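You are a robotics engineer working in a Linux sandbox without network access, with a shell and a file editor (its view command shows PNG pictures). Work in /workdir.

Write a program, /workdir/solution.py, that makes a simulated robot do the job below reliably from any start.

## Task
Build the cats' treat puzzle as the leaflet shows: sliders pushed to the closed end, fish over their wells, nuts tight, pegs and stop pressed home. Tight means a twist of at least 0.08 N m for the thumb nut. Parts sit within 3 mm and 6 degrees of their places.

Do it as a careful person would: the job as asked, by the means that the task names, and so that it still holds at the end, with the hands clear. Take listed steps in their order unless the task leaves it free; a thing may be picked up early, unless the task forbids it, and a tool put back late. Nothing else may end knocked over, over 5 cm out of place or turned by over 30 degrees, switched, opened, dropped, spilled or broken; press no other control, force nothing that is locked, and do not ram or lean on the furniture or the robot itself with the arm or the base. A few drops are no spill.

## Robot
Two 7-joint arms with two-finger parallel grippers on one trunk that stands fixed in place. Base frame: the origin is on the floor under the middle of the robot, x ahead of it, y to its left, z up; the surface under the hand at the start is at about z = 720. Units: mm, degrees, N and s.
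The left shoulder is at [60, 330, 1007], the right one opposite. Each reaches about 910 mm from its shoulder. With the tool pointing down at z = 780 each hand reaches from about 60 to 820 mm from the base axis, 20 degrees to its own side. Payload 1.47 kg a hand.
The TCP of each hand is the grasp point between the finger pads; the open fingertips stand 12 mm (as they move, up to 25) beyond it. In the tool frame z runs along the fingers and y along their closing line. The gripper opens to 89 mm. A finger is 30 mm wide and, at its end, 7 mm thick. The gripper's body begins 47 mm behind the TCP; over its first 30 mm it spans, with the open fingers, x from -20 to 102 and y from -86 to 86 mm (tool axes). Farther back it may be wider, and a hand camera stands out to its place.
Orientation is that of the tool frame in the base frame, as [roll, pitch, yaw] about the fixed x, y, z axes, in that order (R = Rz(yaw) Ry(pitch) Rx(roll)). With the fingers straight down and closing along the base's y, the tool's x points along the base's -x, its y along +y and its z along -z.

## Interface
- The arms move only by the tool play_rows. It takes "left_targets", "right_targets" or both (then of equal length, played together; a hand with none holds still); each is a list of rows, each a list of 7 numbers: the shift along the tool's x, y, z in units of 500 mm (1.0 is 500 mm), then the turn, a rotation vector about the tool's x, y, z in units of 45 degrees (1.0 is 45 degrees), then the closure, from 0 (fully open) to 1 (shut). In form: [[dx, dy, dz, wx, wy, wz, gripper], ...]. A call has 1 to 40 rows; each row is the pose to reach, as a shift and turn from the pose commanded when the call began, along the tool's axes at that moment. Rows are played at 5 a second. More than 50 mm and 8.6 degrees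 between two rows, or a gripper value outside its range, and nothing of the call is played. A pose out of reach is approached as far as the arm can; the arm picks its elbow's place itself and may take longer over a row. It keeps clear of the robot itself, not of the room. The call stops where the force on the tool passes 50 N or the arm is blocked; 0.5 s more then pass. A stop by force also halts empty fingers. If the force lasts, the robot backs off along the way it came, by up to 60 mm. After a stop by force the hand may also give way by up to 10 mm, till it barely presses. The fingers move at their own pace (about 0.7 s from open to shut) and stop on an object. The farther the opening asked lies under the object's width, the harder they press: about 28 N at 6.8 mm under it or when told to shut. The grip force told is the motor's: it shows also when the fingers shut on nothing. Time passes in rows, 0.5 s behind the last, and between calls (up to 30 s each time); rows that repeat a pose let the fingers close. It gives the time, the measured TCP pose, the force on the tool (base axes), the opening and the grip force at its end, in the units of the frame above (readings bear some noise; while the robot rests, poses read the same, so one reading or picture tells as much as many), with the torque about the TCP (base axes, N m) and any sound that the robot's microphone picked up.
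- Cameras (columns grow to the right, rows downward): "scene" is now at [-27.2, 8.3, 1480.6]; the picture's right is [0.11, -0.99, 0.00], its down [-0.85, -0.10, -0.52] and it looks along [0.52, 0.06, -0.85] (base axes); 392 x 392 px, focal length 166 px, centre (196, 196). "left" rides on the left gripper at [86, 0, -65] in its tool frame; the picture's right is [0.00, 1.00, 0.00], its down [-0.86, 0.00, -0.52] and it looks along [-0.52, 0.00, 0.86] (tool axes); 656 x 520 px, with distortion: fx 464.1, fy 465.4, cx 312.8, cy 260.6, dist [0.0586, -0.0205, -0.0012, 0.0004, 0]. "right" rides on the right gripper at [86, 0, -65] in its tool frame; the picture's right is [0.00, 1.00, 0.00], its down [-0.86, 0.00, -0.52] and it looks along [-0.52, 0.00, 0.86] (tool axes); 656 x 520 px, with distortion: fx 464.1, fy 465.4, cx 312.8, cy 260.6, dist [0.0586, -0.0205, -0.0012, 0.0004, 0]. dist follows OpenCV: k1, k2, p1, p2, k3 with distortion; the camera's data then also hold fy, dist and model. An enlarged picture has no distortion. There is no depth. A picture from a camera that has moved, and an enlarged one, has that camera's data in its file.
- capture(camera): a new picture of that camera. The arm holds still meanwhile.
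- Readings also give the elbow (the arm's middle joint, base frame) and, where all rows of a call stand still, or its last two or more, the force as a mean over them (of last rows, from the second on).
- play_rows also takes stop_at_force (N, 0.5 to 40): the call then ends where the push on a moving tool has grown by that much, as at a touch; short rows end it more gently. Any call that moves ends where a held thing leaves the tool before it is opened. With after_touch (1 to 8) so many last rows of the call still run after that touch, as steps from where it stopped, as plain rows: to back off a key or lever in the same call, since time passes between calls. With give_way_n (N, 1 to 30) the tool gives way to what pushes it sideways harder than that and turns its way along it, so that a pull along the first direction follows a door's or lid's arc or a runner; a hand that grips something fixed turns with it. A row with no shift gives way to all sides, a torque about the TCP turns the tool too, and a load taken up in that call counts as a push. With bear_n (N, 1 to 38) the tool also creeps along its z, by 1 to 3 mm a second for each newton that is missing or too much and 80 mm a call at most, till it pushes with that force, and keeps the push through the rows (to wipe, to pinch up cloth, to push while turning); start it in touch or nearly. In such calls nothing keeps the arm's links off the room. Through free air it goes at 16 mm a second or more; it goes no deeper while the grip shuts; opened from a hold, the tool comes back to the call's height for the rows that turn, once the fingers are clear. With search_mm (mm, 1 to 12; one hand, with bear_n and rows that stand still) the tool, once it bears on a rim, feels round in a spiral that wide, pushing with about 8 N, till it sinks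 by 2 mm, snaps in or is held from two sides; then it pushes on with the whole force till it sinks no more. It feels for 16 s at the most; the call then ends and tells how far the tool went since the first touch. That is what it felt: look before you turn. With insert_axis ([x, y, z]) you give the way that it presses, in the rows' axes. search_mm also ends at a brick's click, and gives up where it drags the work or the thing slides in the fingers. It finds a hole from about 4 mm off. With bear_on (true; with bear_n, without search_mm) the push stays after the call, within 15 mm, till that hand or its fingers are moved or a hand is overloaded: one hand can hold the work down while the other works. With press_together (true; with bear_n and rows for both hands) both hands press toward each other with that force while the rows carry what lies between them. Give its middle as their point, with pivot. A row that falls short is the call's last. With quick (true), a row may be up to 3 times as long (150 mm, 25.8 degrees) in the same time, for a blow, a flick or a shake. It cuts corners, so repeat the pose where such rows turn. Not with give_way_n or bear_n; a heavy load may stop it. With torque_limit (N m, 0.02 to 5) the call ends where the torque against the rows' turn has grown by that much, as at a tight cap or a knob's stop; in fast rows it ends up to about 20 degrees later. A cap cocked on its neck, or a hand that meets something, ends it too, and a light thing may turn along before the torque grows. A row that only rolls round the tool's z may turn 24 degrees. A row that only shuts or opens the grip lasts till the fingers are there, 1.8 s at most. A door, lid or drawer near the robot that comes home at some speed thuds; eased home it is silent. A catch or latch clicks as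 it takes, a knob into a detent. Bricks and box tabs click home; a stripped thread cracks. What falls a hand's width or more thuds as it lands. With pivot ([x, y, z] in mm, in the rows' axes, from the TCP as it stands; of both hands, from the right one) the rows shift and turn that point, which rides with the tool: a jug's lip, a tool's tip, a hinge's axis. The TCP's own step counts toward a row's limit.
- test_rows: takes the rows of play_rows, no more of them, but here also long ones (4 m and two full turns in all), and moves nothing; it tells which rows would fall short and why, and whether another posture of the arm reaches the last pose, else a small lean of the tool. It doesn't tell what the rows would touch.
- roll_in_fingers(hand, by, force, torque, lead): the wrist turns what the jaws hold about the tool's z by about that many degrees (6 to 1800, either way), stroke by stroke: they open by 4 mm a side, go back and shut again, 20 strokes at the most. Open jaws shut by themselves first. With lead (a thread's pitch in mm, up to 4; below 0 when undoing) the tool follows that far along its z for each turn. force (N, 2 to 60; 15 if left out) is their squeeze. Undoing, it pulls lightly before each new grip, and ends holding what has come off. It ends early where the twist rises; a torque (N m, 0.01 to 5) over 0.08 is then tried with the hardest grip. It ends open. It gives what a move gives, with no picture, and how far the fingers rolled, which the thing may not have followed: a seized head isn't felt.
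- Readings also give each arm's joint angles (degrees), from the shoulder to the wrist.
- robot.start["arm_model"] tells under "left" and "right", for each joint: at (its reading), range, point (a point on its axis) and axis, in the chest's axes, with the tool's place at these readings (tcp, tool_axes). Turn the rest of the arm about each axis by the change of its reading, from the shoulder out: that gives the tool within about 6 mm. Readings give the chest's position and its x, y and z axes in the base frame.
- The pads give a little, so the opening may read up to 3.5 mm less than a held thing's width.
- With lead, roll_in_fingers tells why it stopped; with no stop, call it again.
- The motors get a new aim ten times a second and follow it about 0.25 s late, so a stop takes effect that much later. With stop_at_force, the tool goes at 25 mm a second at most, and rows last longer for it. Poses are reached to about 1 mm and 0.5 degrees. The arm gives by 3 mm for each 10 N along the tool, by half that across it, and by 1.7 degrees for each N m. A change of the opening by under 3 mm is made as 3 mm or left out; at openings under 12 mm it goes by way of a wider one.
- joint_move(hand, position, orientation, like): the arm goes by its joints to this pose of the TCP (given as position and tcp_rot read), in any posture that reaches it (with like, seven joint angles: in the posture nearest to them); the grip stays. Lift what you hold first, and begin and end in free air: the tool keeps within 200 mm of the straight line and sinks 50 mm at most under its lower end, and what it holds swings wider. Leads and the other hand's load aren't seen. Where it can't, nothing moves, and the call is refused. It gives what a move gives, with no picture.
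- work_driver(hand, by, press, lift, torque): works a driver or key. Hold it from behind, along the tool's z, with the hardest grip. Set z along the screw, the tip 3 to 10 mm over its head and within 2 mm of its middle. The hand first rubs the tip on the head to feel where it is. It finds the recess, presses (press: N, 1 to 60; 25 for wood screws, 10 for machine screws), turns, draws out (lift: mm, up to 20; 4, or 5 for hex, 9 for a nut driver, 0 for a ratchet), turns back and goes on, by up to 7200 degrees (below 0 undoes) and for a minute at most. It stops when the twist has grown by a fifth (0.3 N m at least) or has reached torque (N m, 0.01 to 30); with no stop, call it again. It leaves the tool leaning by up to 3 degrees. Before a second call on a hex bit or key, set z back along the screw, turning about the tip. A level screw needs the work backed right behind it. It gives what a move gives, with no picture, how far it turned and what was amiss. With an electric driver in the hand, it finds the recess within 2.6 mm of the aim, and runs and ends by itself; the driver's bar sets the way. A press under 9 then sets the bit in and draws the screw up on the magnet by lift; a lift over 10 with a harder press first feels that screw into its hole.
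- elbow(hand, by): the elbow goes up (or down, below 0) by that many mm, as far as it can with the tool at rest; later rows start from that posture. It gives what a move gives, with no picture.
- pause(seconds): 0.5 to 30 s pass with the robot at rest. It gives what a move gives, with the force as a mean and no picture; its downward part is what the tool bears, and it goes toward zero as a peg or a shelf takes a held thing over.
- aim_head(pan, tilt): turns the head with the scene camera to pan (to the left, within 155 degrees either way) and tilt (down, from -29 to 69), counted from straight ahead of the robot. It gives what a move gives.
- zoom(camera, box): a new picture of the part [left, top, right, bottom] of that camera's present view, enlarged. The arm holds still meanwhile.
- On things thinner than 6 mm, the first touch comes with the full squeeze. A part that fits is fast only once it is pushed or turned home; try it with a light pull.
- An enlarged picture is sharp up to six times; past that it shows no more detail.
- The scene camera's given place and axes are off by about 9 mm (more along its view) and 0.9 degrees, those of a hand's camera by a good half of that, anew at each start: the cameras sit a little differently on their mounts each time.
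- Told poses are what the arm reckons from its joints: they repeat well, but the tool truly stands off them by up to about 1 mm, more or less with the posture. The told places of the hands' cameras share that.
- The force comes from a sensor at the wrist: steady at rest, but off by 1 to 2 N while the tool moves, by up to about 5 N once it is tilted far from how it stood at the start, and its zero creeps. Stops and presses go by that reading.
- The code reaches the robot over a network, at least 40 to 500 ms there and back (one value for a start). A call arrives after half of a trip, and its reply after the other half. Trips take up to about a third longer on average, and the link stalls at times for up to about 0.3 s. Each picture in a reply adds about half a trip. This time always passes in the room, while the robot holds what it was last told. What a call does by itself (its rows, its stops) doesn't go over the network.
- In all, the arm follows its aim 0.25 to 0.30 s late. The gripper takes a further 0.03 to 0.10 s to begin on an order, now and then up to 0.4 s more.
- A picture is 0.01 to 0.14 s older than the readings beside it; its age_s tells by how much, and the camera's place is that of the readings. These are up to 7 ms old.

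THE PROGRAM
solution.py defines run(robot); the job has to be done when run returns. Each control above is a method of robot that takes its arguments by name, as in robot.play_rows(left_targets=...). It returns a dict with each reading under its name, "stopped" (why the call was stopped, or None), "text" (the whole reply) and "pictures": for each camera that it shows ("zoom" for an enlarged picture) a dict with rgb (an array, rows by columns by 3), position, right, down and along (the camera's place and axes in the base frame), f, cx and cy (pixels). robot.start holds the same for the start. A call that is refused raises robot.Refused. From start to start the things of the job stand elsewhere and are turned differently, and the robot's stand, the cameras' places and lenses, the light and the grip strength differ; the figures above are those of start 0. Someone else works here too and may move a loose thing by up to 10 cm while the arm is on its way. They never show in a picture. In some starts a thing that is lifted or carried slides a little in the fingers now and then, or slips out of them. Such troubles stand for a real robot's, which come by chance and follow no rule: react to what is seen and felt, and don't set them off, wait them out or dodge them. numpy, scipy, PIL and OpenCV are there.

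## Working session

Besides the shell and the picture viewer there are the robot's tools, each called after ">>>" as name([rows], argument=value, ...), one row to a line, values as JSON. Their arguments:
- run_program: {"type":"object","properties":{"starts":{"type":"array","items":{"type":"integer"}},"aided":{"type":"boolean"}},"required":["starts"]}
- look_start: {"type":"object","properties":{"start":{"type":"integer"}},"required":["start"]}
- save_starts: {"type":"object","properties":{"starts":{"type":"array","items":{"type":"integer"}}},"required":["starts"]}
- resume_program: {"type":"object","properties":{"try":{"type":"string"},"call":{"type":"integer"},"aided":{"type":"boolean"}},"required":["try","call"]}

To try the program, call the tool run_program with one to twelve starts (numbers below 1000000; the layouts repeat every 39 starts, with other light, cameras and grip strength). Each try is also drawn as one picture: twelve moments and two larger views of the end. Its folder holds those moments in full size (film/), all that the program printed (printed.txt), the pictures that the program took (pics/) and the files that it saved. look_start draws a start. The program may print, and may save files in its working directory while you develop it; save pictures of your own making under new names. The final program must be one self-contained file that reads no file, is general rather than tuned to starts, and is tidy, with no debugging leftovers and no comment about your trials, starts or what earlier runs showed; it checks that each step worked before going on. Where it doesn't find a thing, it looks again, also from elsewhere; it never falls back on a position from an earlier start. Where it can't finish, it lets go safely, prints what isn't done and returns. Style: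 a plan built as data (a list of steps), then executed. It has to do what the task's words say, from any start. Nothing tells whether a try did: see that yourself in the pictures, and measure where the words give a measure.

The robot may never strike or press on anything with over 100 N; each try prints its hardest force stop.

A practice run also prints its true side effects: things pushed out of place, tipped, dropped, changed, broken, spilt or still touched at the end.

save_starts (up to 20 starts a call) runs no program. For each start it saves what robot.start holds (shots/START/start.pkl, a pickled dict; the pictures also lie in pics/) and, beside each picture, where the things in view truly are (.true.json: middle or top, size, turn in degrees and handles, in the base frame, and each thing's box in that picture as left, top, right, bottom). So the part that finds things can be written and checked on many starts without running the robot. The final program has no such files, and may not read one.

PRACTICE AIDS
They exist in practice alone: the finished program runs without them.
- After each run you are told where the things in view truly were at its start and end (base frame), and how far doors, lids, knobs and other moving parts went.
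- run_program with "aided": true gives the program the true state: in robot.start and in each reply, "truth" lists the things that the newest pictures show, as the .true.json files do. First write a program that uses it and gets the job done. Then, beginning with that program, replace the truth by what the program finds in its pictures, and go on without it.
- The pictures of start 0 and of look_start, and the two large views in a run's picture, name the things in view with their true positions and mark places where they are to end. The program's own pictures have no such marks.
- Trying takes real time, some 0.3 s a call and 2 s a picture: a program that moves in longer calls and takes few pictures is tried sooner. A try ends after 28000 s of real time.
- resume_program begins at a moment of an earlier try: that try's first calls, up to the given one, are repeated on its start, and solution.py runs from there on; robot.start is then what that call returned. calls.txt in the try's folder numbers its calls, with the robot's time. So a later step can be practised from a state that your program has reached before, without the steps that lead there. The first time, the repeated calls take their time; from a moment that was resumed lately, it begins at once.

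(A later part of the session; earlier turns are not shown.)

View /workdir/tmp/mont0.png

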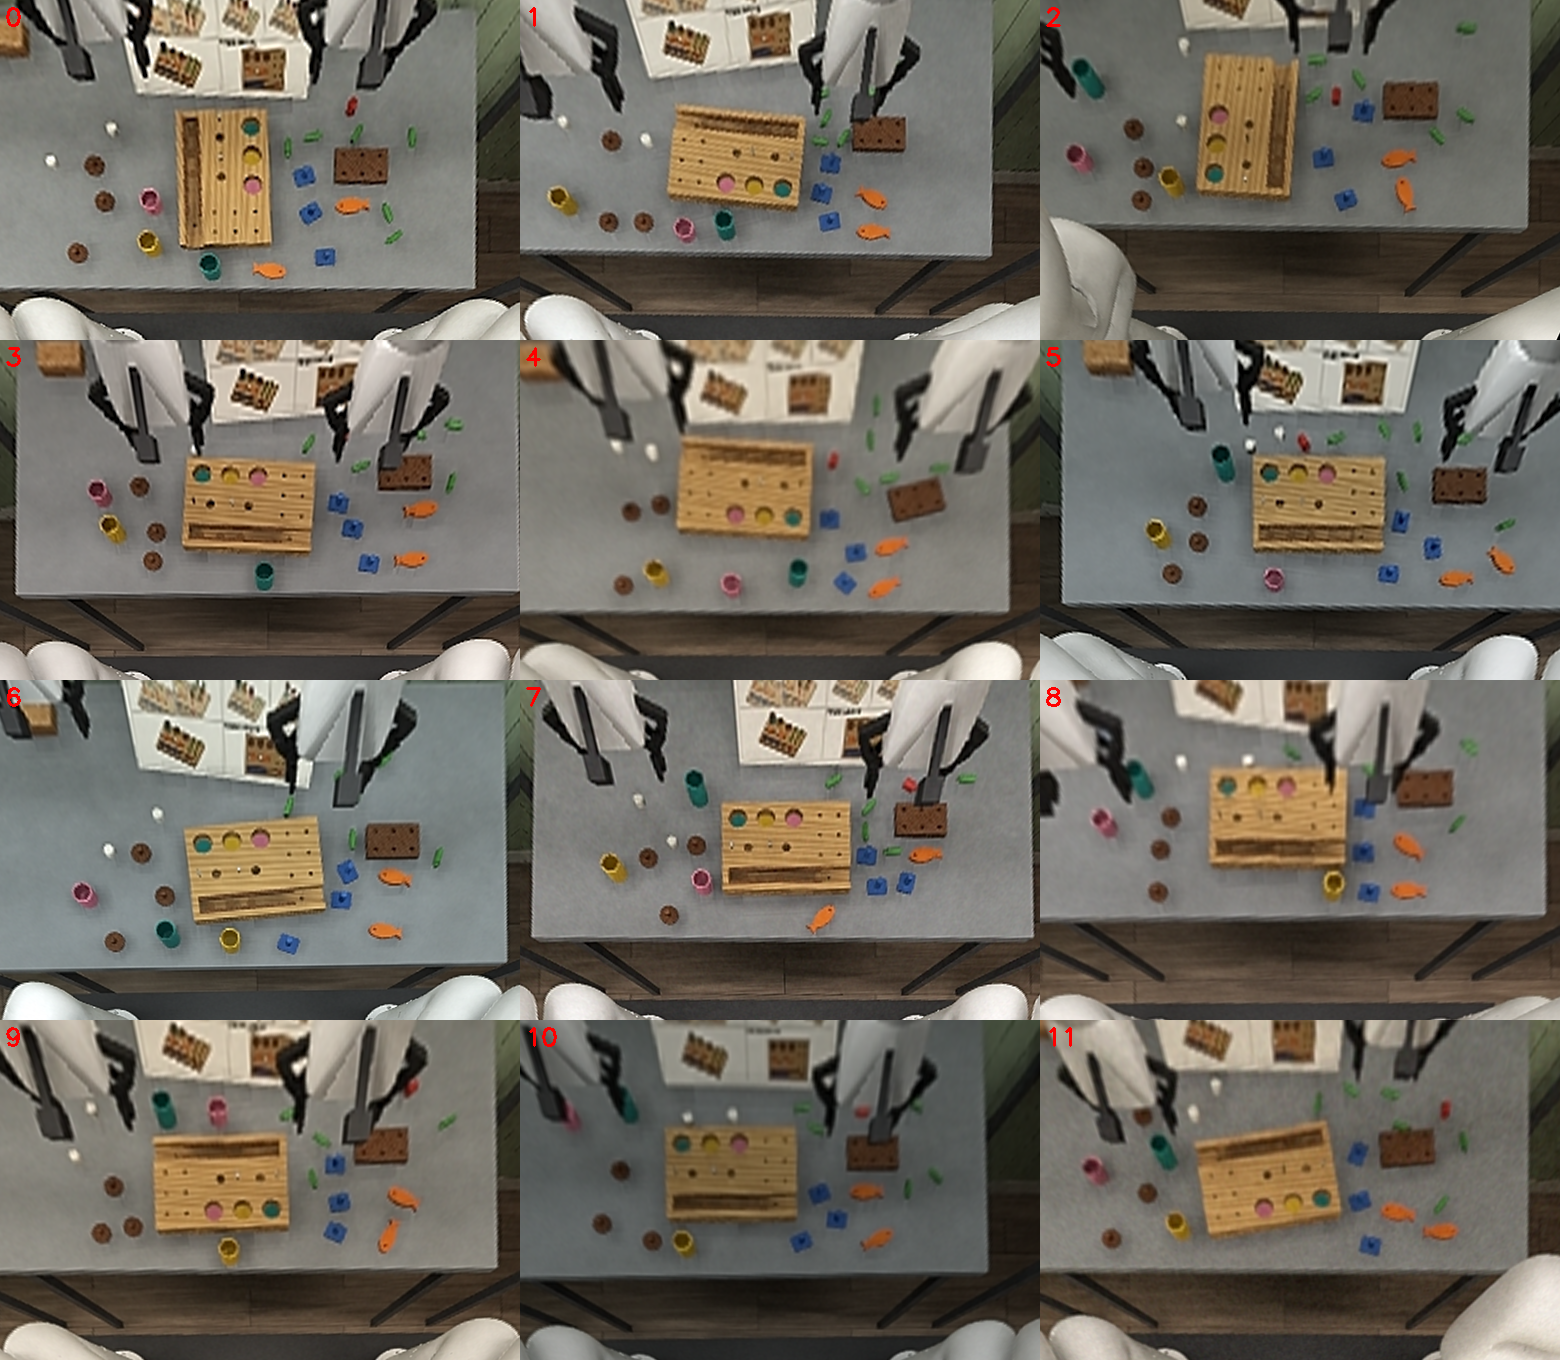

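View /workdir/tmp/mont1.png

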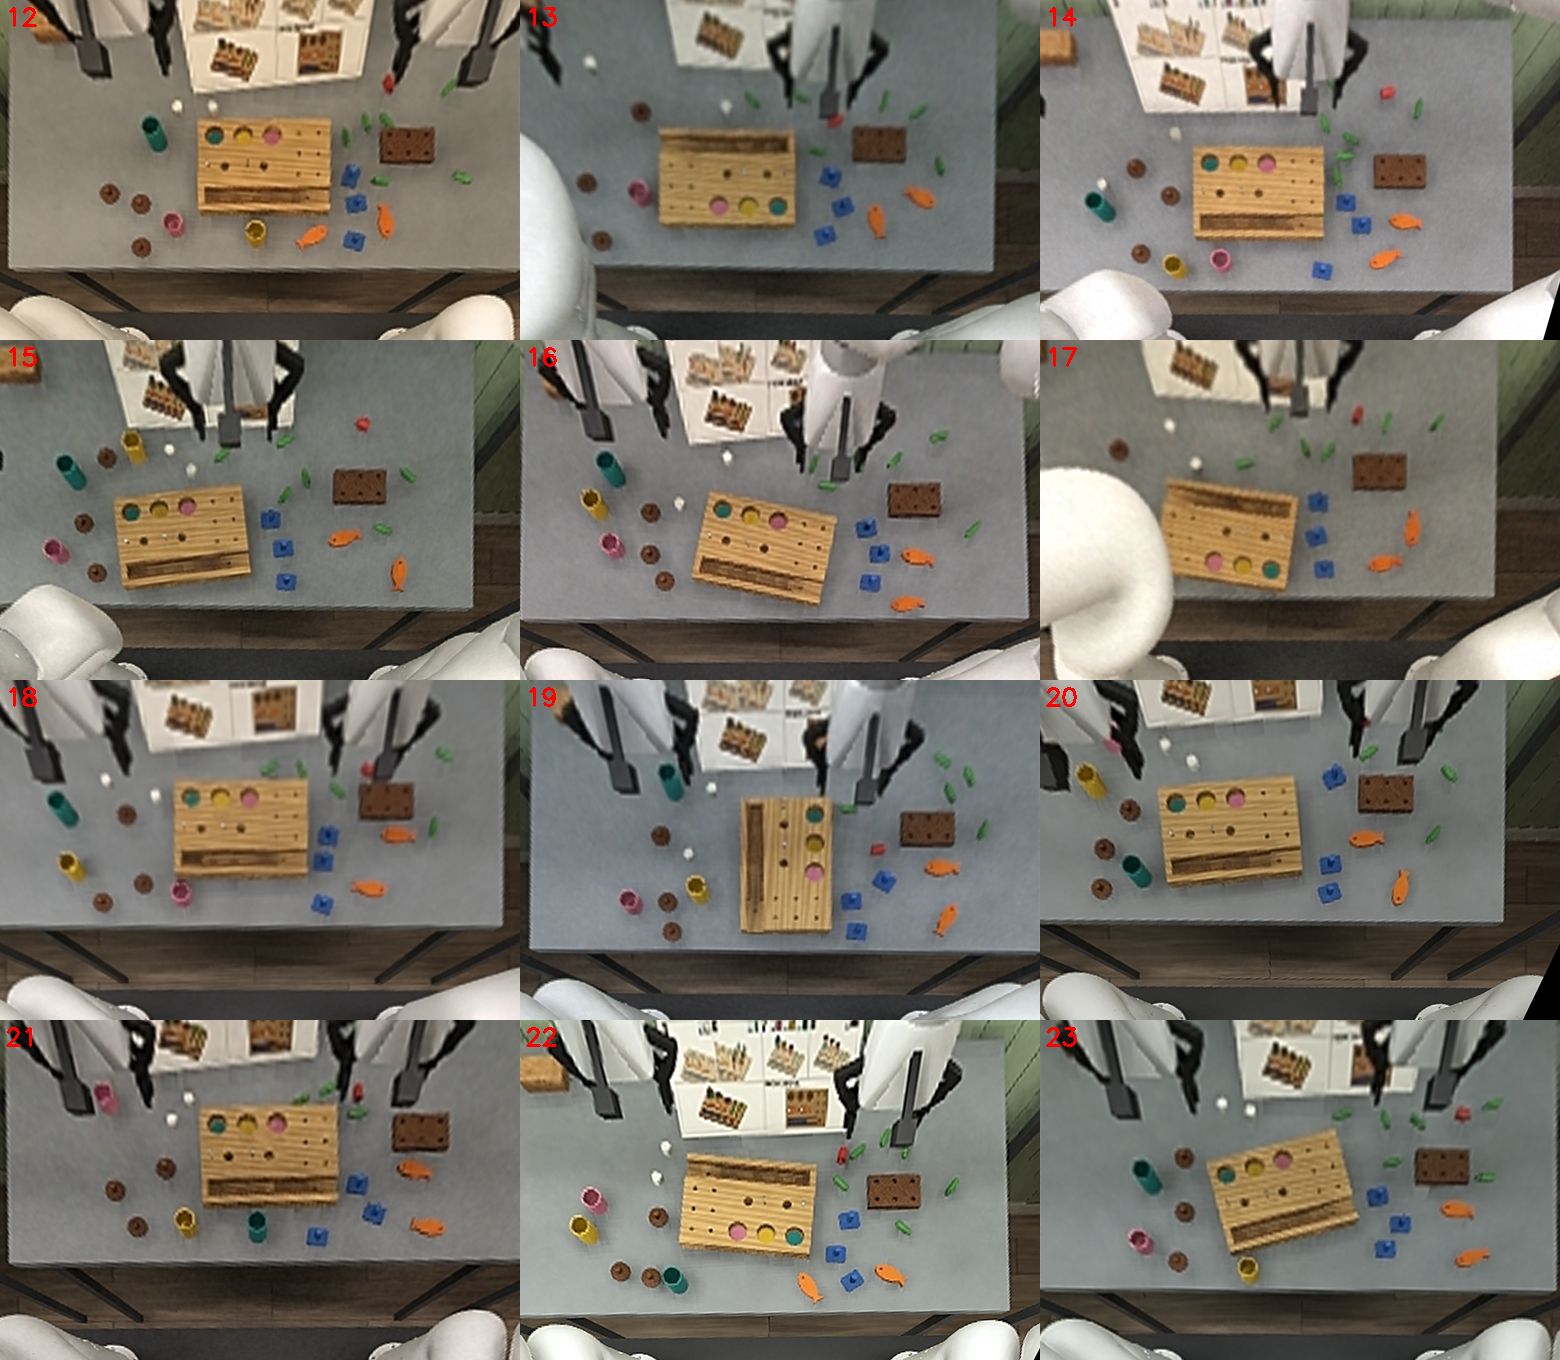

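View /workdir/tmp/mont2.png

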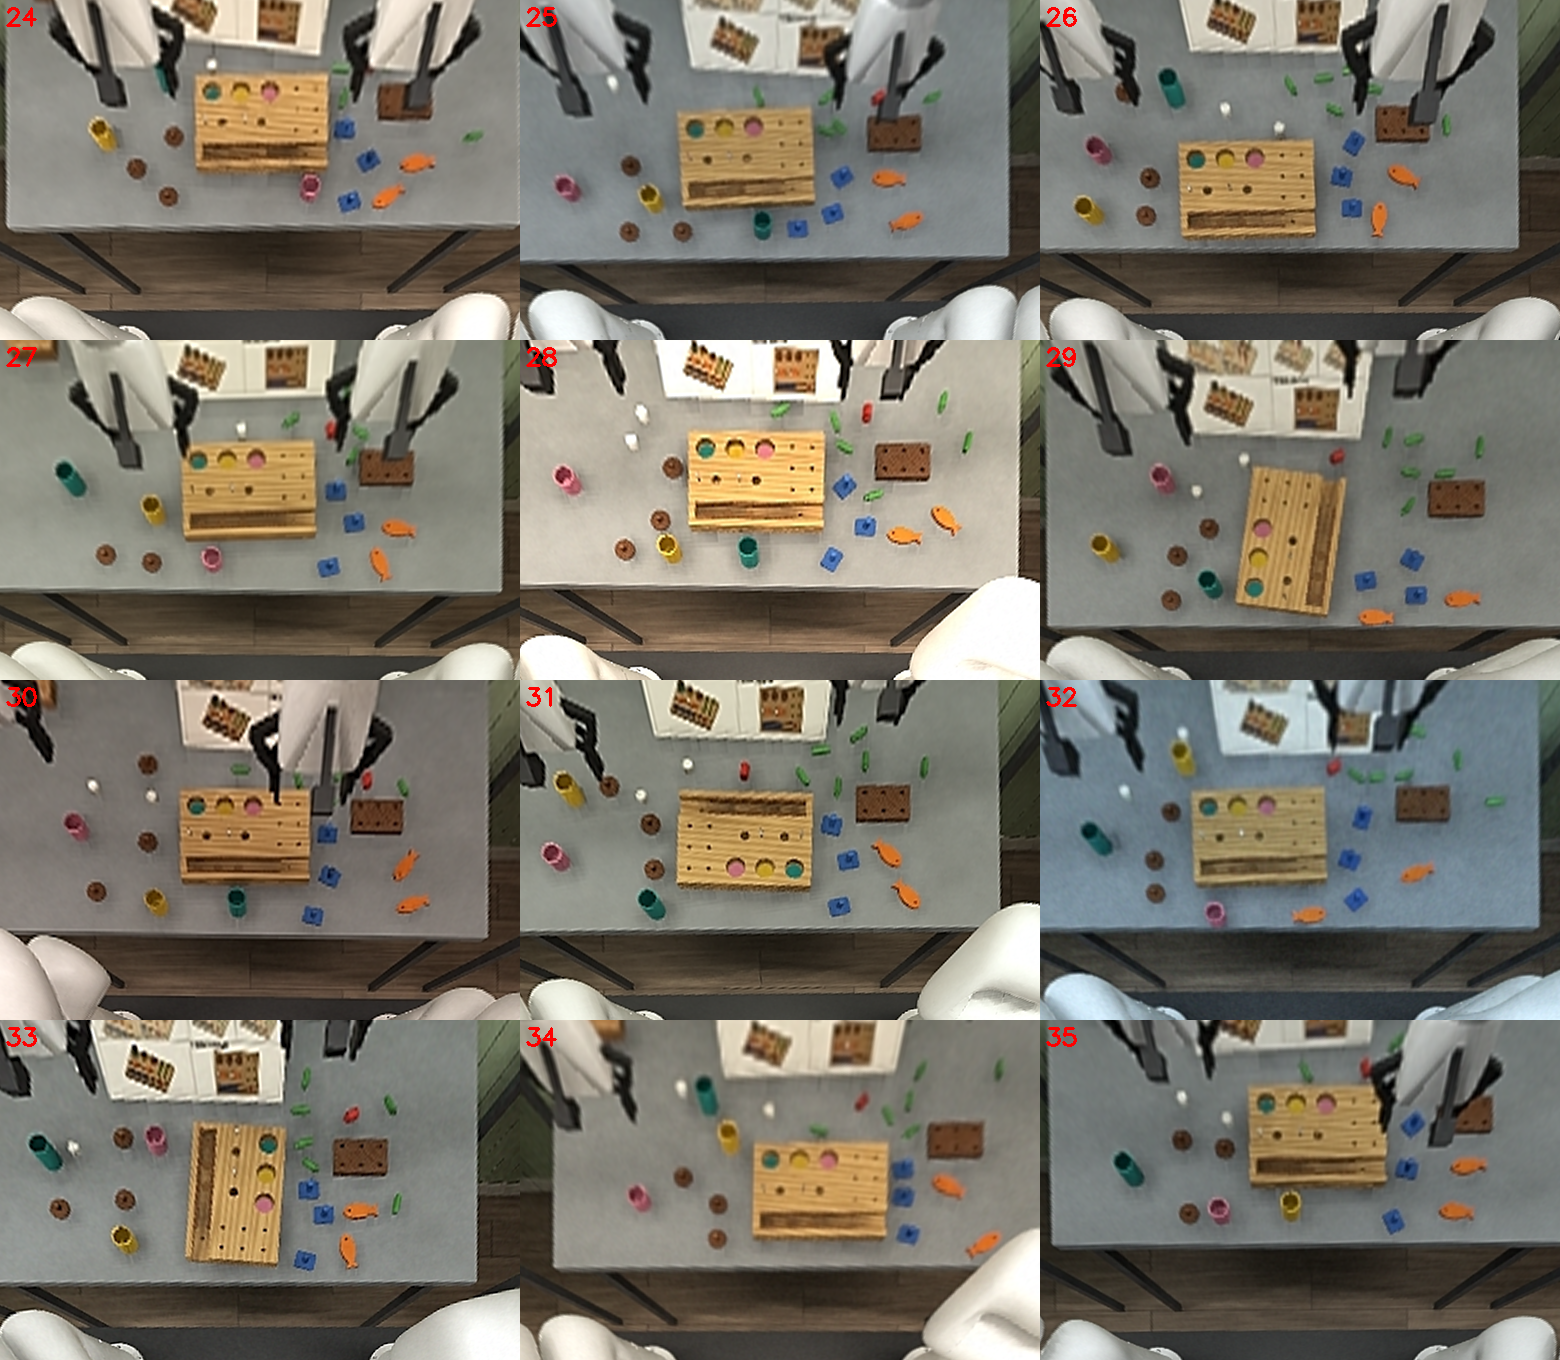

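```bash
cd /workdir; cat > solution.py <<'E'
import numpy as np, cv2, pickle
def run(robot):
    print([a for a in dir(robot) if not a.startswith('_')])
    r=robot.zoom(camera='scene',box=[155,92,245,165])
    print(r['text']); print({k:(v if k!='rgb' else v.shape) for k,v in r['pictures']['zoom'].items()})
    r=robot.zoom(camera='left',box=[0,340,420,520])
    r=robot.zoom(camera='right',box=[310,340,656,520])
    print({k:(v if k!='rgb' else v.shape) for k,v in r['pictures']['zoom'].items()})
    for t in robot.start['truth']: print(t)
    r=robot.play_rows(left_targets=[[0,0,0,0,0,0,0]])
    print(r['text']); print(r.keys(), r['pictures'].keys())
    r=robot.test_rows(left_targets=[[0,0,0,0,0,0,0],[-1,0,0,0,0,0,0],[0,0,0,0,0,4,0]])
    print(r)
E
```

```text
(no output)
```

>>> run_program(starts=[0], aided=true)

```text
start 0: the program ran to its end; ended at 4 s after 5 calls; force stops 0; side effects: none; picture: runs/004_start0/film.png
truly, at the start (base frame, mm): puzzle board middle [488.0, 85.0, 744.0], turned -178.0 degrees; blue slider middle [307.0, -167.0, 736.0], turned -87.0 degrees; blue slider middle [416.0, -131.0, 736.0], turned -59.0 degrees; blue slider middle [507.0, -114.0, 736.0], turned 105.0 degrees; teal cup middle [270.0, 117.0, 747.0], turned -146.0 degrees; cup lid middle [313.0, 449.0, 733.0], turned 173.0 degrees; yellow cup middle [328.0, 265.0, 741.0], turned -141.0 degrees; cup lid middle [440.0, 381.0, 733.0], turned -23.0 degrees; pink cup middle [433.0, 263.0, 736.0], turned 8.0 degrees; cup lid middle [528.0, 405.0, 733.0], turned 128.0 degrees; orange fish middle [272.0, -27.0, 725.0], turned 83.0 degrees; orange fish middle [434.0, -234.0, 725.0], turned -85.0 degrees; green peg middle [610.0, -244.0, 728.0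], turned 149.0 degrees; green peg middle [603.0, -136.0, 728.0], turned 108.0 degrees; green peg middle [603.0, -382.0, 728.0], turned -176.0 degrees; green peg middle [575.0, -73.0, 728.0], turned -3.0 degrees
truly, at the end (base frame, mm): puzzle board middle [488.0, 85.0, 744.0], turned -178.0 degrees; blue slider middle [307.0, -167.0, 736.0], turned -87.0 degrees; blue slider middle [416.0, -131.0, 736.0], turned -59.0 degrees; blue slider middle [507.0, -114.0, 736.0], turned 105.0 degrees; teal cup middle [270.0, 117.0, 747.0], turned -146.0 degrees; cup lid middle [313.0, 449.0, 733.0], turned 173.0 degrees; yellow cup middle [328.0, 265.0, 741.0], turned -141.0 degrees; cup lid middle [440.0, 381.0, 733.0], turned -23.0 degrees; pink cup middle [433.0, 263.0, 736.0], turned 8.0 degrees; cup lid middle [528.0, 405.0, 733.0], turned 128.0 degrees; orange fish middle [272.0, -27.0, 725.0], turned 83.0 degrees; orange fish middle [434.0, -234.0, 725.0], turned -85.0 degrees; green peg middle [610.0, -244.0, 728.0], turned 149.0 degrees; green peg middle [603.0, -136.0, 728.0], turned 108.0 degrees; green peg middle [603.0, -382.0, 728.0], turned -176.0 degrees; green peg middle [575.0, -73.0, 728.0], turned -3.0 degrees
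 another posture of the arm reaches the last pose)', 'left hand would fall short': 'row 2, 3 (row 2: joint 7 at its end (1 is at the shoulder); short by 249.0 mm and 0.0 degrees; another posture of the arm reaches the last pose)', 'truth': [{'name': 'puzzle board', 'centre': [488.0, 85.0, 744.0], 'size': [320.0, 220.0, 49.0], 'yaw': -178.0, 'tilt': 0, 'foot_top_z': [720.0, 769.0]}, {'name': 'blue slider', 'centre': [307.0, -167.0, 736.0], 'size': [50.0, 40.0, 32.0], 'yaw': -87.0, 'tilt': 0, 'foot_top_z': [720.0, 752.0]}, {'name': 'blue slider', 'centre': [416.0, -131.0, 736.0], 'size': [50.0, 40.0, 32.0], 'yaw': -59.0, 'tilt': 0, 'foot_top_z': [720.0, 752.0]}, {'name': 'blue slider', 'centre': [507.0, -114.0, 736.0], 'size': [50.0, 40.0, 32.0], 'yaw': 105.0, 'tilt': 0, 'foot_top_z': [720.0, 752.0]}, {'name': 'teal cup', 'centre': [270.0, 117.0, 747.0], 'size': [46.0, 46.0, 54.0], 'yaw': -146.0, 'tilt': 0, 'foot_top_z': [720.0, 774.0]}, {'name': 'cup lid', 'centre': [313.0, 449.0, 733.0], 'size': [48.0, 48.0, 27.0], 'yaw': 173.0, 'tilt': 0, 'foot_top_z': [720.0, 747.0]}, {'name': 'yellow cup', 'centre': [328.0, 265.0, 741.0], 'size': [46.0, 46.0, 42.0], 'yaw': -141.0, 'tilt': 0, 'foot_top_z': [720.0, 762.0]}, {'name': 'cup lid', 'centre': [440.0, 381.0, 733.0], 'size': [48.0, 48.0, 27.0], 'yaw': -23.0, 'tilt': 0, 'foot_top_z': [720.0, 747.0]}, {'name': 'pink cup', 'centre': [433.0, 263.0, 736.0], 'size': [46.0, 46.0, 32.0], 'yaw': 8.0, 'tilt': 0, 'foot_top_z': [720.0, 752.0]}, {'name': 'cup lid', 'centre': [528.0, 405.0, 733.0], 'size': [48.0, 48.0, 27.0], 'yaw': 128.0, 'tilt': 0, 'foot_top_z': [720.0, 747.0]}, {'name': 'orange fish', 'centre': [272.0, -27.0, 725.0], 'size': [80.0, 36.0, 10.0], 'yaw': 83.0, 'tilt': 0, 'foot_top_z': [720.0, 730.0]}, {'name': 'orange fish',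 'centre': [434.0, -234.0, 725.0], 'size': [80.0, 36.0, 10.0], 'yaw': -85.0, 'tilt': 0, 'foot_top_z': [720.0, 730.0]}, {'name': 'green peg', 'centre': [610.0, -244.0, 728.0], 'size': [16.0, 16.0, 47.0], 'yaw': 149.0, 'tilt': 91, 'foot_top_z': [719.0, 736.0]}, {'name': 'green peg', 'centre': [603.0, -136.0, 728.0], 'size': [16.0, 16.0, 47.0], 'yaw': 108.0, 'tilt': 91, 'foot_top_z': [719.0, 736.0]}, {'name': 'green peg', 'centre': [603.0, -382.0, 728.0], 'size': [16.0, 16.0, 47.0], 'yaw': -176.0, 'tilt': 91, 'foot_top_z': [719.0, 736.0]}, {'name': 'green peg', 'centre': [575.0, -73.0, 728.0], 'size': [16.0, 16.0, 47.0], 'yaw': -3.0, 'tilt': 91, 'foot_top_z': [719.0, 736.0]}], 'pictures': {}}
```

```bash
cd /workdir; ls runs/004_start0 runs/004_start0/*/; cut -c1-600 runs/004_start0/printed.txt | grep -v "^{'name" | head -70; cat runs/004_start0/calls.txt
```

```text
runs/004_start0:
calls.txt
film
film.png
pics
printed.txt
solution.py

runs/004_start0/film/:
00_0s.png
01_0s.png
02_0s.png
03_0s.png
04_0s.png
05_0s.png
06_4s.png
07_4s.png
08_4s.png
09_4s.png
10_4s.png
11_4s.png

runs/004_start0/pics/:
000_left.json
000_left.png
000_right.json
000_right.png
000_scene.json
000_scene.png
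001_zoom.json
001_zoom.png
002_zoom.json
002_zoom.png
003_zoom.json
003_zoom.png
['Refused', 'start']
4.36 times; it has an f, cx and cy of its own
{'position': array([ -27.2,    8.3, 1480.6]), 'right': array([ 0.1112, -0.9938,  0.    ]), 'down': array([-0.846 , -0.0946, -0.5247]), 'along': array([ 0.5215,  0.0583, -0.8513]), 'f': 723.5, 'cx': 178.6, 'cy': 490.0, 'age_s': 0.039, 'rgb': (392, 392, 3)}
{'position': array([ 357.6, -127. , 1105. ]), 'right': array([-8.0e-04,  1.0e+00, -6.2e-03]), 'down': array([0.8554, 0.0039, 0.518 ]), 'along': array([ 0.518 , -0.0048, -0.8554]), 'f': 902.9, 'cx': 5.4, 'cy': 3.0, 'age_s': 0.028, 'rgb': (521, 656, 3)}
time: 3.2
left_position: [468.2, 225.8, 1026.8]
left_tcp_rot: [179.9, 0.0, 179.9]
left_wrist_force: [-0.1, 0.0, -0.1]
left_mean force: [0.01, -0.04, 0.04]
left_wrist_torque: [0.01, -0.02, 0.0]
left_gripper_width: 88.8
left_grip_force: 0.0
left_joint angles: [75.0, -19.7, -52.9, 118.3, -16.3, 74.5, -151.9]
left_elbow: [83.0, 407.0, 1294.0]
right_position: [444.5, -127.2, 1040.9]
right_tcp_rot: [-179.7, 0.0, -179.9]
right_wrist_force: [-0.1, -0.1, -0.1]
right_mean force: [0.03, 0.0, -0.03]
right_wrist_torque: [0.01, -0.02, 0.0]
right_gripper_width: 88.8
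right_grip_force: 0.0
right_joint angles: [46.9, -9.0, -17.6, 114.0, -3.0, 74.8, -149.7]
right_elbow: [73.9, -338.0, 1304.1]
left joints allow a turn about the tool's z of: [60.0, -340.0]
chest position: [0.1, -0.1, 1007.0]
chest axes: [[1.0, 0.0, 0.0], [0.0, 1.0, 0.0], [0.0, 0.0, 1.0]]
head pan, tilt: [6.4, 58.4]
dict_keys(['stopped', 'text', 'time', 'left_position', 'left_tcp_rot', 'left_wrist_force', 'left_mean force', 'left_wrist_torque', 'left_gripper_width', 'left_grip_force', 'left_joint angles', 'left_elbow', 'right_position', 'right_tcp_rot', 'right_wrist_force', 'right_mean force', 'right_wrist_torque', 'right_gripper_width', 'right_grip_force', 'right_joint angles', 'right_elbow', "left joints allow a turn about the tool's z of", 'chest position', 'chest axes', 'head pan, tilt', 'truth', 'pictures']) dict_keys([])
{'stopped': None, 'text': 'left hand would fall short: row 2, 3 (row 2: joint 7 at its end (1 is at the shoulder); short by 249.0 mm and 0.0 degrees; another posture of the arm reaches the last pose)', 'left hand would fall short': 'row 2, 3 (row 2: joint 7 at its end (1 is at the shoulder); short by 249.0 mm and 0.0 degrees; another posture of the arm reaches the last pose)', 'truth': [{'name': 'puzzle board', 'centre': [488.0, 85.0, 744.0], 'size': [320.0, 220.0, 49.0], 'yaw': -178.0, 'tilt': 0, 'foot_top_z': [720.0, 769.0]}, {'name': 'blue slider', 'centre': [307.0, -167.0, 736.0], 'size': 
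1 0.3 s zoom
2 1.0 s zoom
3 1.7 s zoom
4 3.2 s play_rows
5 3.7 s test_rows
```

```bash
cd /workdir; python3 -c "
import cv2
a=cv2.imread('runs/004_start0/pics/001_zoom.png'); cv2.imwrite('tmp/a.png',cv2.resize(a,None,fx=3,fy=3,interpolation=cv2.INTER_CUBIC))"
```

```text
(no output)
```

View /workdir/tmp/a.png

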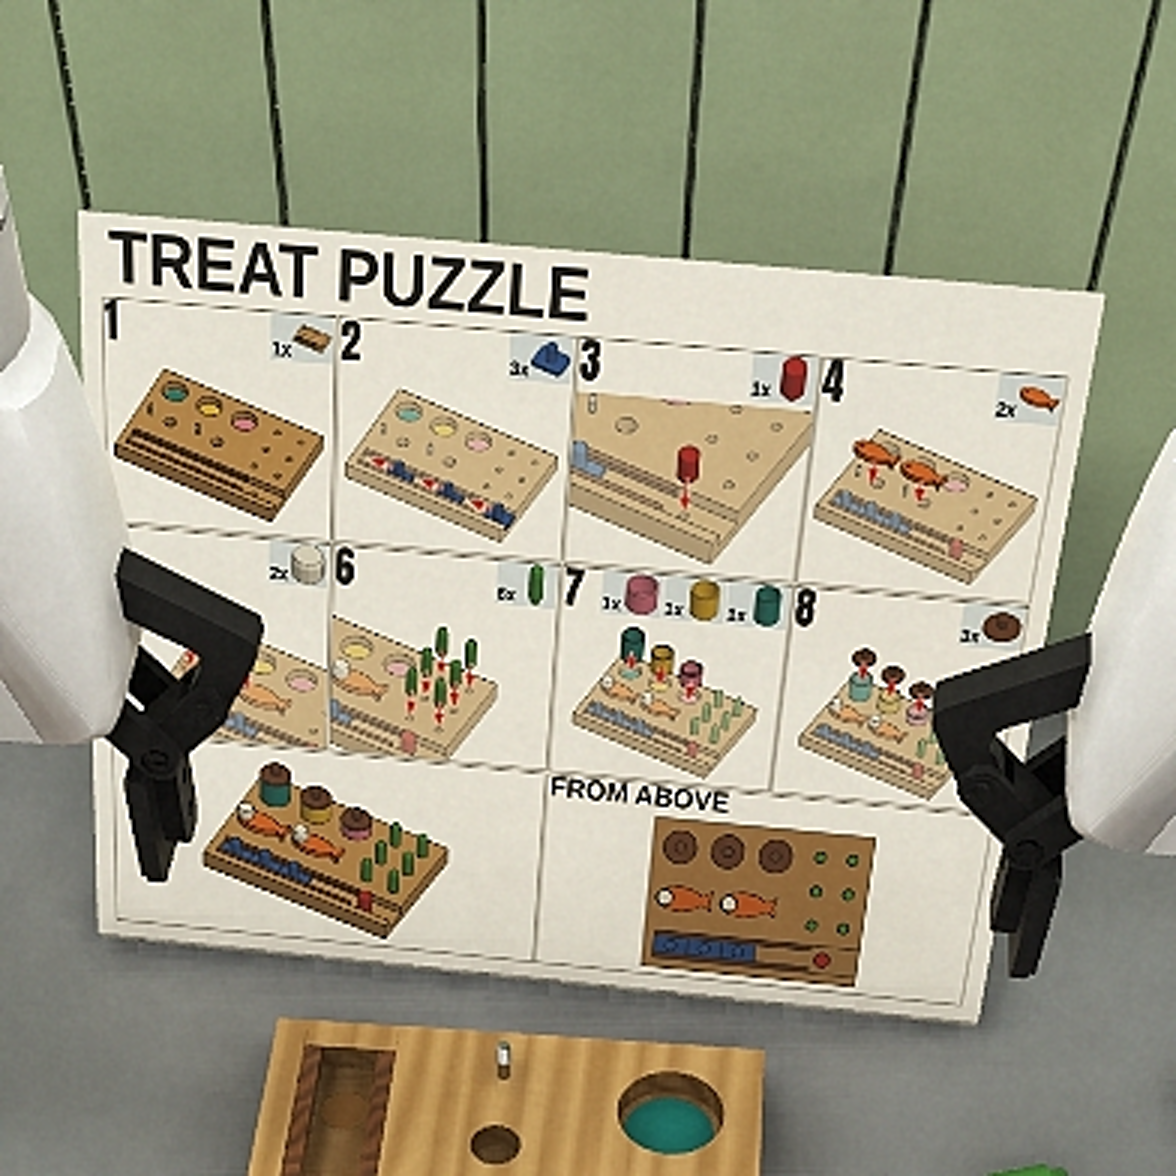

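View /workdir/runs/004_start0/film.png

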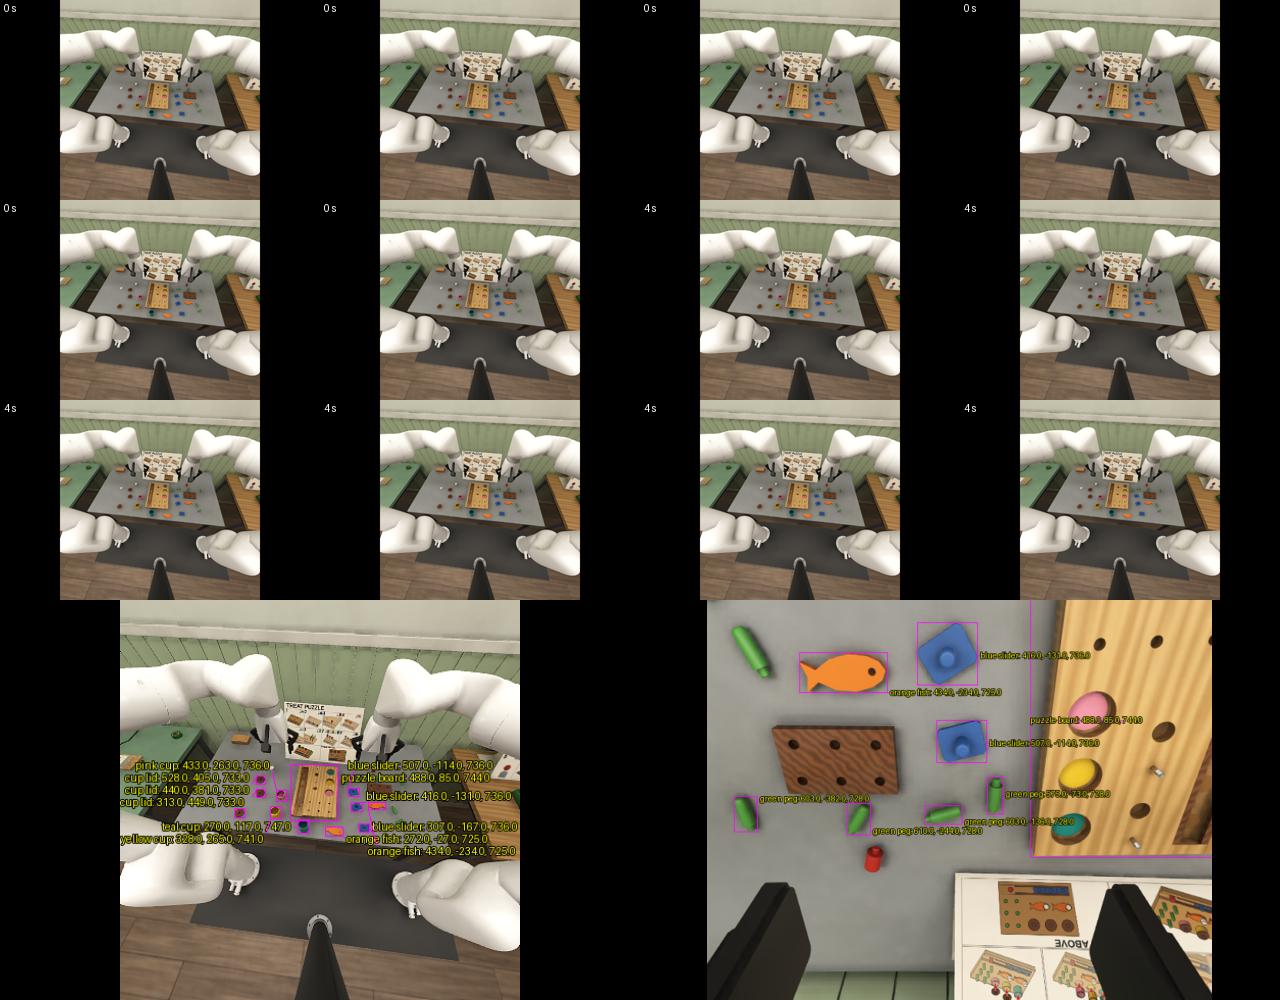

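```bash
cd /workdir; mkdir -p dev; cat > dev/base0.py <<'E'
import numpy as np, cv2, pickle, os
from scipy.spatial.transform import Rotation as Rot
def unit(v):
    v=np.asarray(v,float); return v/np.linalg.norm(v)
def down(yaw,tilt=0.):
    "tool z down, tool x (camera side) at heading yaw; tilt>0 leans fingers toward the camera side"
    return (Rot.from_euler('z',yaw,degrees=True)*Rot.from_euler('x',180,degrees=True)*Rot.from_euler('y',tilt,degrees=True)).as_matrix()
class Arm:
    def __init__(s,robot,name):
        s.robot=robot; s.n=name; s.g=0.; s.take(robot.start); s.log=[]
    def take(s,r):
        s.r=r; s.p=np.array(r[s.n+'_position']); s.R=Rot.from_euler('xyz',r[s.n+'_tcp_rot'],degrees=True).as_matrix()
        s.q=r[s.n+'_joint angles']; s.w=r[s.n+'_gripper_width']; s.f=np.array(r[s.n+'_wrist_force'])
    def rows(s,way,step=45,astep=8):
        rows=[];p0,R0=s.p,s.R
        for p,R in way:
            rv=Rot.from_matrix(R0.T@R).as_rotvec()
            n=int(max(1,np.ceil(np.linalg.norm(p-p0)/step),np.ceil(np.degrees(np.linalg.norm(rv))/astep)))
            for i in range(1,n+1):
                rows.append((p0+(p-p0)*i/n,R0@Rot.from_rotvec(rv*i/n).as_matrix()))
            p0,R0=p,R
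        return rows
    def enc(s,rows):
        return [[*(s.R.T@(p-s.p)/500).tolist(),*(Rot.from_matrix(s.R.T@R).as_rotvec(degrees=True)/45).tolist(),s.g] for p,R in rows]
    def go(s,p,R=None,step=45,astep=8,hold=0,**k):
        p=np.array(p,float); R=s.R if R is None else R
        rows=s.rows([(p,R)],step,astep); rows+=[rows[-1]]*hold
        while rows:
            part,rows=rows[:20],rows[20:]
            r=s.robot.play_rows(**{s.n+'_targets':s.enc(part)},**k); s.take(r)
            if r['stopped']: print('STOP',r['stopped']); break
        print(s.n,'go',p.round(1),'err',(s.p-p).round(1),round(np.degrees(np.linalg.norm(Rot.from_matrix(R.T@s.R).as_rotvec())),1),s.q,s.f,r['time'])
        return r
    def grip(s,w):
        s.g=float(np.clip(1-w/89.,0,1)); r=s.robot.play_rows(**{s.n+'_targets':[[0,0,0,0,0,0,s.g]]}); s.take(r); print('grip',w,s.w,r[s.n+'_grip_force']); return r
    def cap(s,tag=''):
        r=s.robot.capture(camera=s.n); pic=r['pictures'][s.n]
        s.log.append(dict(pic=pic,p=s.p,R=s.R,w=s.w,tag=tag,truth=r.get('truth'),keys=list(r.keys()),q=s.q)); return r
    def look(s,target,yaw,tilt,dist,tag=''):
        R=down(yaw,tilt); along=R@[-.518,0,.8554]
        s.go(np.array(target)-dist*along-R@[86,0,-65],R,hold=1); return s.cap(tag)
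E
cat dev/base0.py > solution.py; cat >> solution.py <<'E'
def run(robot):
    print(os.getcwd())
    L=Arm(robot,'left');R=Arm(robot,'right')
    L.go([350,450,1050])
    b=np.array([488,85,745.])
    R.look(b,180,20,330)
    R.look(b,180,0,330)
    R.look(b+[-80,0,0],180,20,220)
    R.look(b+[80,0,0],180,20,220)
    R.look(b+[80,0,0],230,0,220)
    R.look(b+[80,0,0],270,0,220)
    R.look(b+[-80,0,0],270,0,220)
    R.look(b+[-110,80,0],270,-10,170)
    R.look(b+[-130,80,0],180,-20,170)
    R.look(b+[0,0,0],310,10,300)
    R.look(b+[0,0,0],270,20,300)
    R.look([507,-114,730],180,-10,170)
    R.look([507,-114,730],270,-10,170)
    R.look([434,-234,730],180,20,190)
    R.look([603,-136,728],180,20,190)
    R.look([680,-240,728],180,20,190)
    R.look([540,-260,728],180,20,220)
    R.go([350,-350,1050],down(180))
    L.look([433,263,740],180,0,170)
    L.look([440,381,740],180,-15,170)
    L.look([610,340,730],180,-15,170)
    L.look([610,340,730],180,20,190)
    pickle.dump(dict(L=L.log,R=R.log),open('log.pkl','wb'))
    print(R.log[-1]['keys'])
    for l in R.log+L.log: print([t['name'] for t in l['truth']])
E
```

```text
(no output)
```

>>> run_program(starts=[0], aided=true)

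```text
start 0: the program ran to its end; ended at 71 s after 44 calls; force stops 0; side effects: none; picture: runs/005_start0/film.png
truly, at the start (base frame, mm): puzzle board middle [488.0, 85.0, 744.0], turned -178.0 degrees; blue slider middle [307.0, -167.0, 736.0], turned -87.0 degrees; blue slider middle [416.0, -131.0, 736.0], turned -59.0 degrees; blue slider middle [507.0, -114.0, 736.0], turned 105.0 degrees; teal cup middle [270.0, 117.0, 747.0], turned -146.0 degrees; cup lid middle [313.0, 449.0, 733.0], turned 173.0 degrees; yellow cup middle [328.0, 265.0, 741.0], turned -141.0 degrees; cup lid middle [440.0, 381.0, 733.0], turned -23.0 degrees; pink cup middle [433.0, 263.0, 736.0], turned 8.0 degrees; cup lid middle [528.0, 405.0, 733.0], turned 128.0 degrees; orange fish middle [272.0, -27.0, 725.0], turned 83.0 degrees; orange fish middle [434.0, -234.0, 725.0], turned -85.0 degrees; green peg middle [610.0, -244.0, 728.0], turned 149.0 degrees; green peg middle [603.0, -136.0, 728.0], turned 108.0 degrees; green peg middle [603.0, -382.0, 728.0], turned -176.0 degrees; green peg middle [575.0, -73.0, 728.0], turned -3.0 degrees
truly, at the end (base frame, mm): puzzle board middle [488.0, 85.0, 744.0], turned -178.0 degrees; blue slider middle [307.0, -167.0, 736.0], turned -87.0 degrees; blue slider middle [416.0, -131.0, 736.0], turned -59.0 degrees; blue slider middle [507.0, -114.0, 736.0], turned 105.0 degrees; teal cup middle [270.0, 117.0, 747.0], turned -146.0 degrees; cup lid middle [313.0, 449.0, 733.0], turned 173.0 degrees; yellow cup middle [328.0, 265.0, 741.0], turned -141.0 degrees; cup lid middle [440.0, 381.0, 733.0], turned -23.0 degrees; pink cup middle [433.0, 263.0, 736.0], turned 8.0 degrees; cup lid middle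 [528.0, 405.0, 733.0], turned 128.0 degrees; orange fish middle [272.0, -27.0, 725.0], turned 83.0 degrees; orange fish middle [434.0, -234.0, 725.0], turned -85.0 degrees; green peg middle [610.0, -244.0, 728.0], turned 149.0 degrees; green peg middle [603.0, -136.0, 728.0], turned 108.0 degrees; green peg middle [603.0, -382.0, 728.0], turned -176.0 degrees; green peg middle [575.0, -73.0, 728.0], turned -3.0 degrees
 'cup lid', 'yellow cup', 'cup lid', 'pink cup', 'cup lid', 'orange fish', 'orange fish', 'green peg', 'thumb nut', 'thumb nut', 'leaflet']
['puzzle board', 'blue slider', 'blue slider', 'blue slider', 'teal cup', 'cup lid', 'yellow cup', 'cup lid', 'pink cup', 'cup lid', 'orange fish', 'orange fish', 'green peg', 'thumb nut', 'thumb nut', 'leaflet']
['puzzle board', 'blue slider', 'blue slider', 'blue slider', 'teal cup', 'cup lid', 'yellow cup', 'cup lid', 'pink cup', 'cup lid', 'orange fish', 'orange fish', 'green peg', 'green peg', 'green peg', 'red stop']
['puzzle board', 'blue slider', 'blue slider', 'blue slider', 'teal cup', 'cup lid', 'yellow cup', 'cup lid', 'pink cup', 'cup lid', 'orange fish', 'orange fish', 'green peg', 'green peg', 'thumb nut', 'thumb nut']
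['puzzle board', 'blue slider', 'blue slider', 'blue slider', 'teal cup', 'cup lid', 'yellow cup', 'cup lid', 'pink cup', 'cup lid', 'orange fish', 'orange fish', 'green peg', 'green peg', 'green peg', 'thumb nut']
['puzzle board', 'blue slider', 'blue slider', 'blue slider', 'teal cup', 'cup lid', 'yellow cup', 'cup lid', 'pink cup', 'cup lid', 'orange fish', 'orange fish', 'green peg', 'green peg', 'green peg', 'red stop']
['puzzle board', 'blue slider', 'blue slider', 'blue slider', 'teal cup', 'cup lid', 'yellow cup', 'cup lid', 'pink cup', 'cup lid', 'orange fish', 'orange fish', 'green peg', 'green peg', 'green peg', 'red stop']
['puzzle board', 'blue slider', 'blue slider', 'blue slider', 'teal cup', 'cup lid', 'yellow cup', 'cup lid', 'pink cup', 'cup lid', 'orange fish', 'orange fish', 'green peg', 'green peg', 'green peg', 'green peg']
['puzzle board', 'blue slider', 'blue slider', 'blue slider', 'teal cup', 'cup lid', 'yellow cup', 'cup lid', 'pink cup', 'cup lid', 'orange fish', 'orange fish', 'green peg', 'green peg', 'green peg', 'green peg']
['puzzle board', 'blue slider', 'blue slider', 'blue slider', 'teal cup', 'cup lid', 'yellow cup', 'cup lid', 'pink cup', 'cup lid', 'orange fish', 'orange fish', 'green peg', 'green peg', 'green peg', 'green peg']
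['puzzle board', 'blue slider', 'blue slider', 'blue slider', 'teal cup', 'cup lid', 'yellow cup', 'cup lid', 'pink cup', 'cup lid', 'orange fish', 'orange fish', 'green peg', 'green peg', 'green peg', 'green peg']
['puzzle board', 'blue slider', 'blue slider', 'blue slider', 'teal cup', 'cup lid', 'yellow cup', 'cup lid', 'pink cup', 'cup lid', 'orange fish', 'orange fish', 'green peg', 'green peg', 'green peg', 'green peg']
```

```bash
cd /workdir; ls runs/005_start0 runs/005_start0/pics | head -20 | tr '\n' ' '; head -26 runs/005_start0/printed.txt | cut -c1-200; cat > dev/sheet.py <<'E'
import sys,cv2,numpy as np
out=sys.argv[1]; cols=int(sys.argv[2]); sc=float(sys.argv[3])
ims=[]
for f in sys.argv[4:]:
    a=cv2.imread(f); a=cv2.resize(a,(int(656*sc),int(520*sc)),interpolation=cv2.INTER_AREA)
    cv2.putText(a,f.split('/')[-1][:-4],(4,16),0,0.5,(0,0,255),1); ims.append(a)
while len(ims)%cols: ims.append(ims[0]*0)
cv2.imwrite(out,np.vstack([np.hstack(ims[i:i+cols]) for i in range(0,len(ims),cols)]))
E
python3 dev/sheet.py tmp/a.png 2 1 $(ls runs/005_start0/pics/*right.png | sed -n '2p;4p;9p;10p')
```

```text
runs/005_start0: calls.txt film film.png log.pkl pics printed.txt solution.py  runs/005_start0/pics: 000_left.json 000_left.png 000_right.json 000_right.png 000_scene.json 000_scene.png 004_right.json 004_right.png 006_right.json 006_right.png /workdir/runs/005_start0
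left go [ 350.  450. 1050.] err [ 0.4 -0.1 -0.3] 0.0 [48.1, -55.0, -44.4, 130.0, -35.2, 94.7, -164.4] [ 0.2 -0.2 -0.1] 2.9
right go [482.5  85.  978.2] err [ 0.3 -0.1  0.5] 0.1 [43.7, 41.8, -8.9, 54.6, 17.9, 100.2, -143.2] [1.1 0.  0.6] 5.2
right go [403.1  85.  962.3] err [-0.5 -0.1 -0.1] 0.2 [62.1, 13.5, -13.0, 101.3, 3.5, 65.5, -132.0] [ 0.1  0.1 -0.1] 7.8
right go [423.9  85.  870.3] err [ 0.  -0.6 -1. ] 0.2 [50.4, 32.8, -9.3, 87.4, 18.6, 76.1, -145.2] [ 1.1 -0.2  0.1] 10.3
right go [583.9  85.  870.3] err [-30.3  -1.    0.3] 0.3 [36.3, 69.0, -4.4, 23.8, 15.4, 103.7, -144.2] [1.1 0.  0.4] 13.1
right go [550.   63.6 868.2] err [-0.3 -0.3 -0.3] 0.2 [10.5, 42.8, 39.8, 82.0, -28.4, 65.3, -175.5] [0.  0.2 0.2] 16.4
right go [568.   57.  868.2] err [-10.8   4.5   0.2] 23.2 [-5.1, 84.7, 100.5, 75.8, -87.1, 101.3, -175.3] [-0.3 -0.1  0. ] 18.7
right go [408.   57.  868.2] err [55.8  1.3 -0.3] 9.1 [-10.9, 93.4, 108.4, 97.6, -91.1, 108.4, -175.1] [-0.4  0.1  0. ] 21.1
right go [378.  149.  823.8] err [-0.1 -0.6 -0.5] 0.4 [-5.9, 97.3, 101.9, 104.8, -95.4, 93.8, -172.7] [ 0.2 -0.1  0.2] 23.6
right go [328.6 165.  819.9] err [ 0.4 -0.7  0.1] 0.4 [6.5, 93.0, 99.6, 109.3, -108.8, 107.8, -69.0] [-1.2 -0.4  0.1] 27.9
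right go [510.5  58.1 945.8] err [-60.8  36.5 -43.8] 45.3 [-4.6, 86.3, 107.5, 95.9, -92.7, 108.7, -175.4] [-0.5 -0.1  0.1] 32.1
right go [488.   85.3 948.8] err [-38.5   9.5 -46.8] 20.8 [-4.6, 86.3, 107.4, 96.0, -92.7, 108.7, -175.2] [-0.7 -0.2 -0.1] 34.1
right go [ 491.  -114.   808.8] err [ 0.3 -0.1  0.1] 0.3 [-46.3, 97.6, 99.6, 127.2, -100.6, 100.4, -101.9] [-0.9 -0.1  0. ] 38.2
right go [ 507.  -130.   808.8] err [-3.4  4.2  0.2] 24.0 [-52.4, 97.1, 98.0, 124.1, -92.2, 90.5, -175.1] [-0.2  0.2  0.2] 41.9
right go [ 455.7 -234.   825.9] err [-0.1  0.1 -0.1] 0.3 [-57.2, 89.1, 98.6, 114.9, -67.7, 107.6, -118.3] [1.2 0.3 0.5] 45.7
right go [ 624.7 -136.   823.9] err [ 0.2 -0.3  0.5] 0.3 [-16.4, 84.0, 92.3, 58.4, -72.2, 109.5, -134.7] [0.9 0.5 0.3] 48.6
right go [ 701.7 -240.   823.9] err [-20.4  26.2   1.2] 0.3 [1.9, 81.7, 75.1, 16.0, -67.1, 112.7, -161.1] [0.9 0.4 0.2] 51.4
right go [ 555.9 -260.   853.3] err [-0.5 -0.7  0.2] 0.4 [-46.1, 84.2, 98.5, 90.4, -69.2, 111.9, -130.8] [1.2 0.2 0.5] 54.6
right go [ 350. -350. 1050.] err [ 1.4 -0.5  0.6] 0.3 [-84.0, 84.2, 138.9, 128.4, -49.9, 121.6, -121.0] [0.1 0.1 0.2] 57.9
left go [430.9 263.  820.4] err [-0.4 -0.7  0.4] 0.2 [93.2, -19.5, -84.6, 145.6, -30.6, 40.7, -147.1] [ 0.4 -0.3 -0.1] 60.5
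left go [417.2 381.  817.1] err [ 0.2  0.1 -0.4] 0.3 [55.1, -26.5, -75.0, 158.7, -57.4, 23.7, -149.2] [-0.2 -0.6  0.1] 63.3
left go [587.2 340.  807.1] err [-0.8  1.   0.6] 0.1 [120.3, -33.4, -121.7, 125.3, -55.4, 31.3, -142.7] [-0.3 -0.7  0.3] 66.8
left go [631.7 340.  825.9] err [-0.2  0.2 -0.7] 0.3 [149.1, -57.5, -128.7, 70.3, -37.1, 90.6, -161.1] [ 0.2 -0.1 -0.4] 69.8
['stopped', 'text', 'taken', 'truth', 'pictures']
['puzzle board', 'blue slider', 'blue slider', 'blue slider', 'teal cup', 'cup lid', 'yellow cup', 'cup lid', 'pink cup', 'cup lid', 'orange fish', 'orange fish', 'green peg', 'green peg', 'thumb nut'
```

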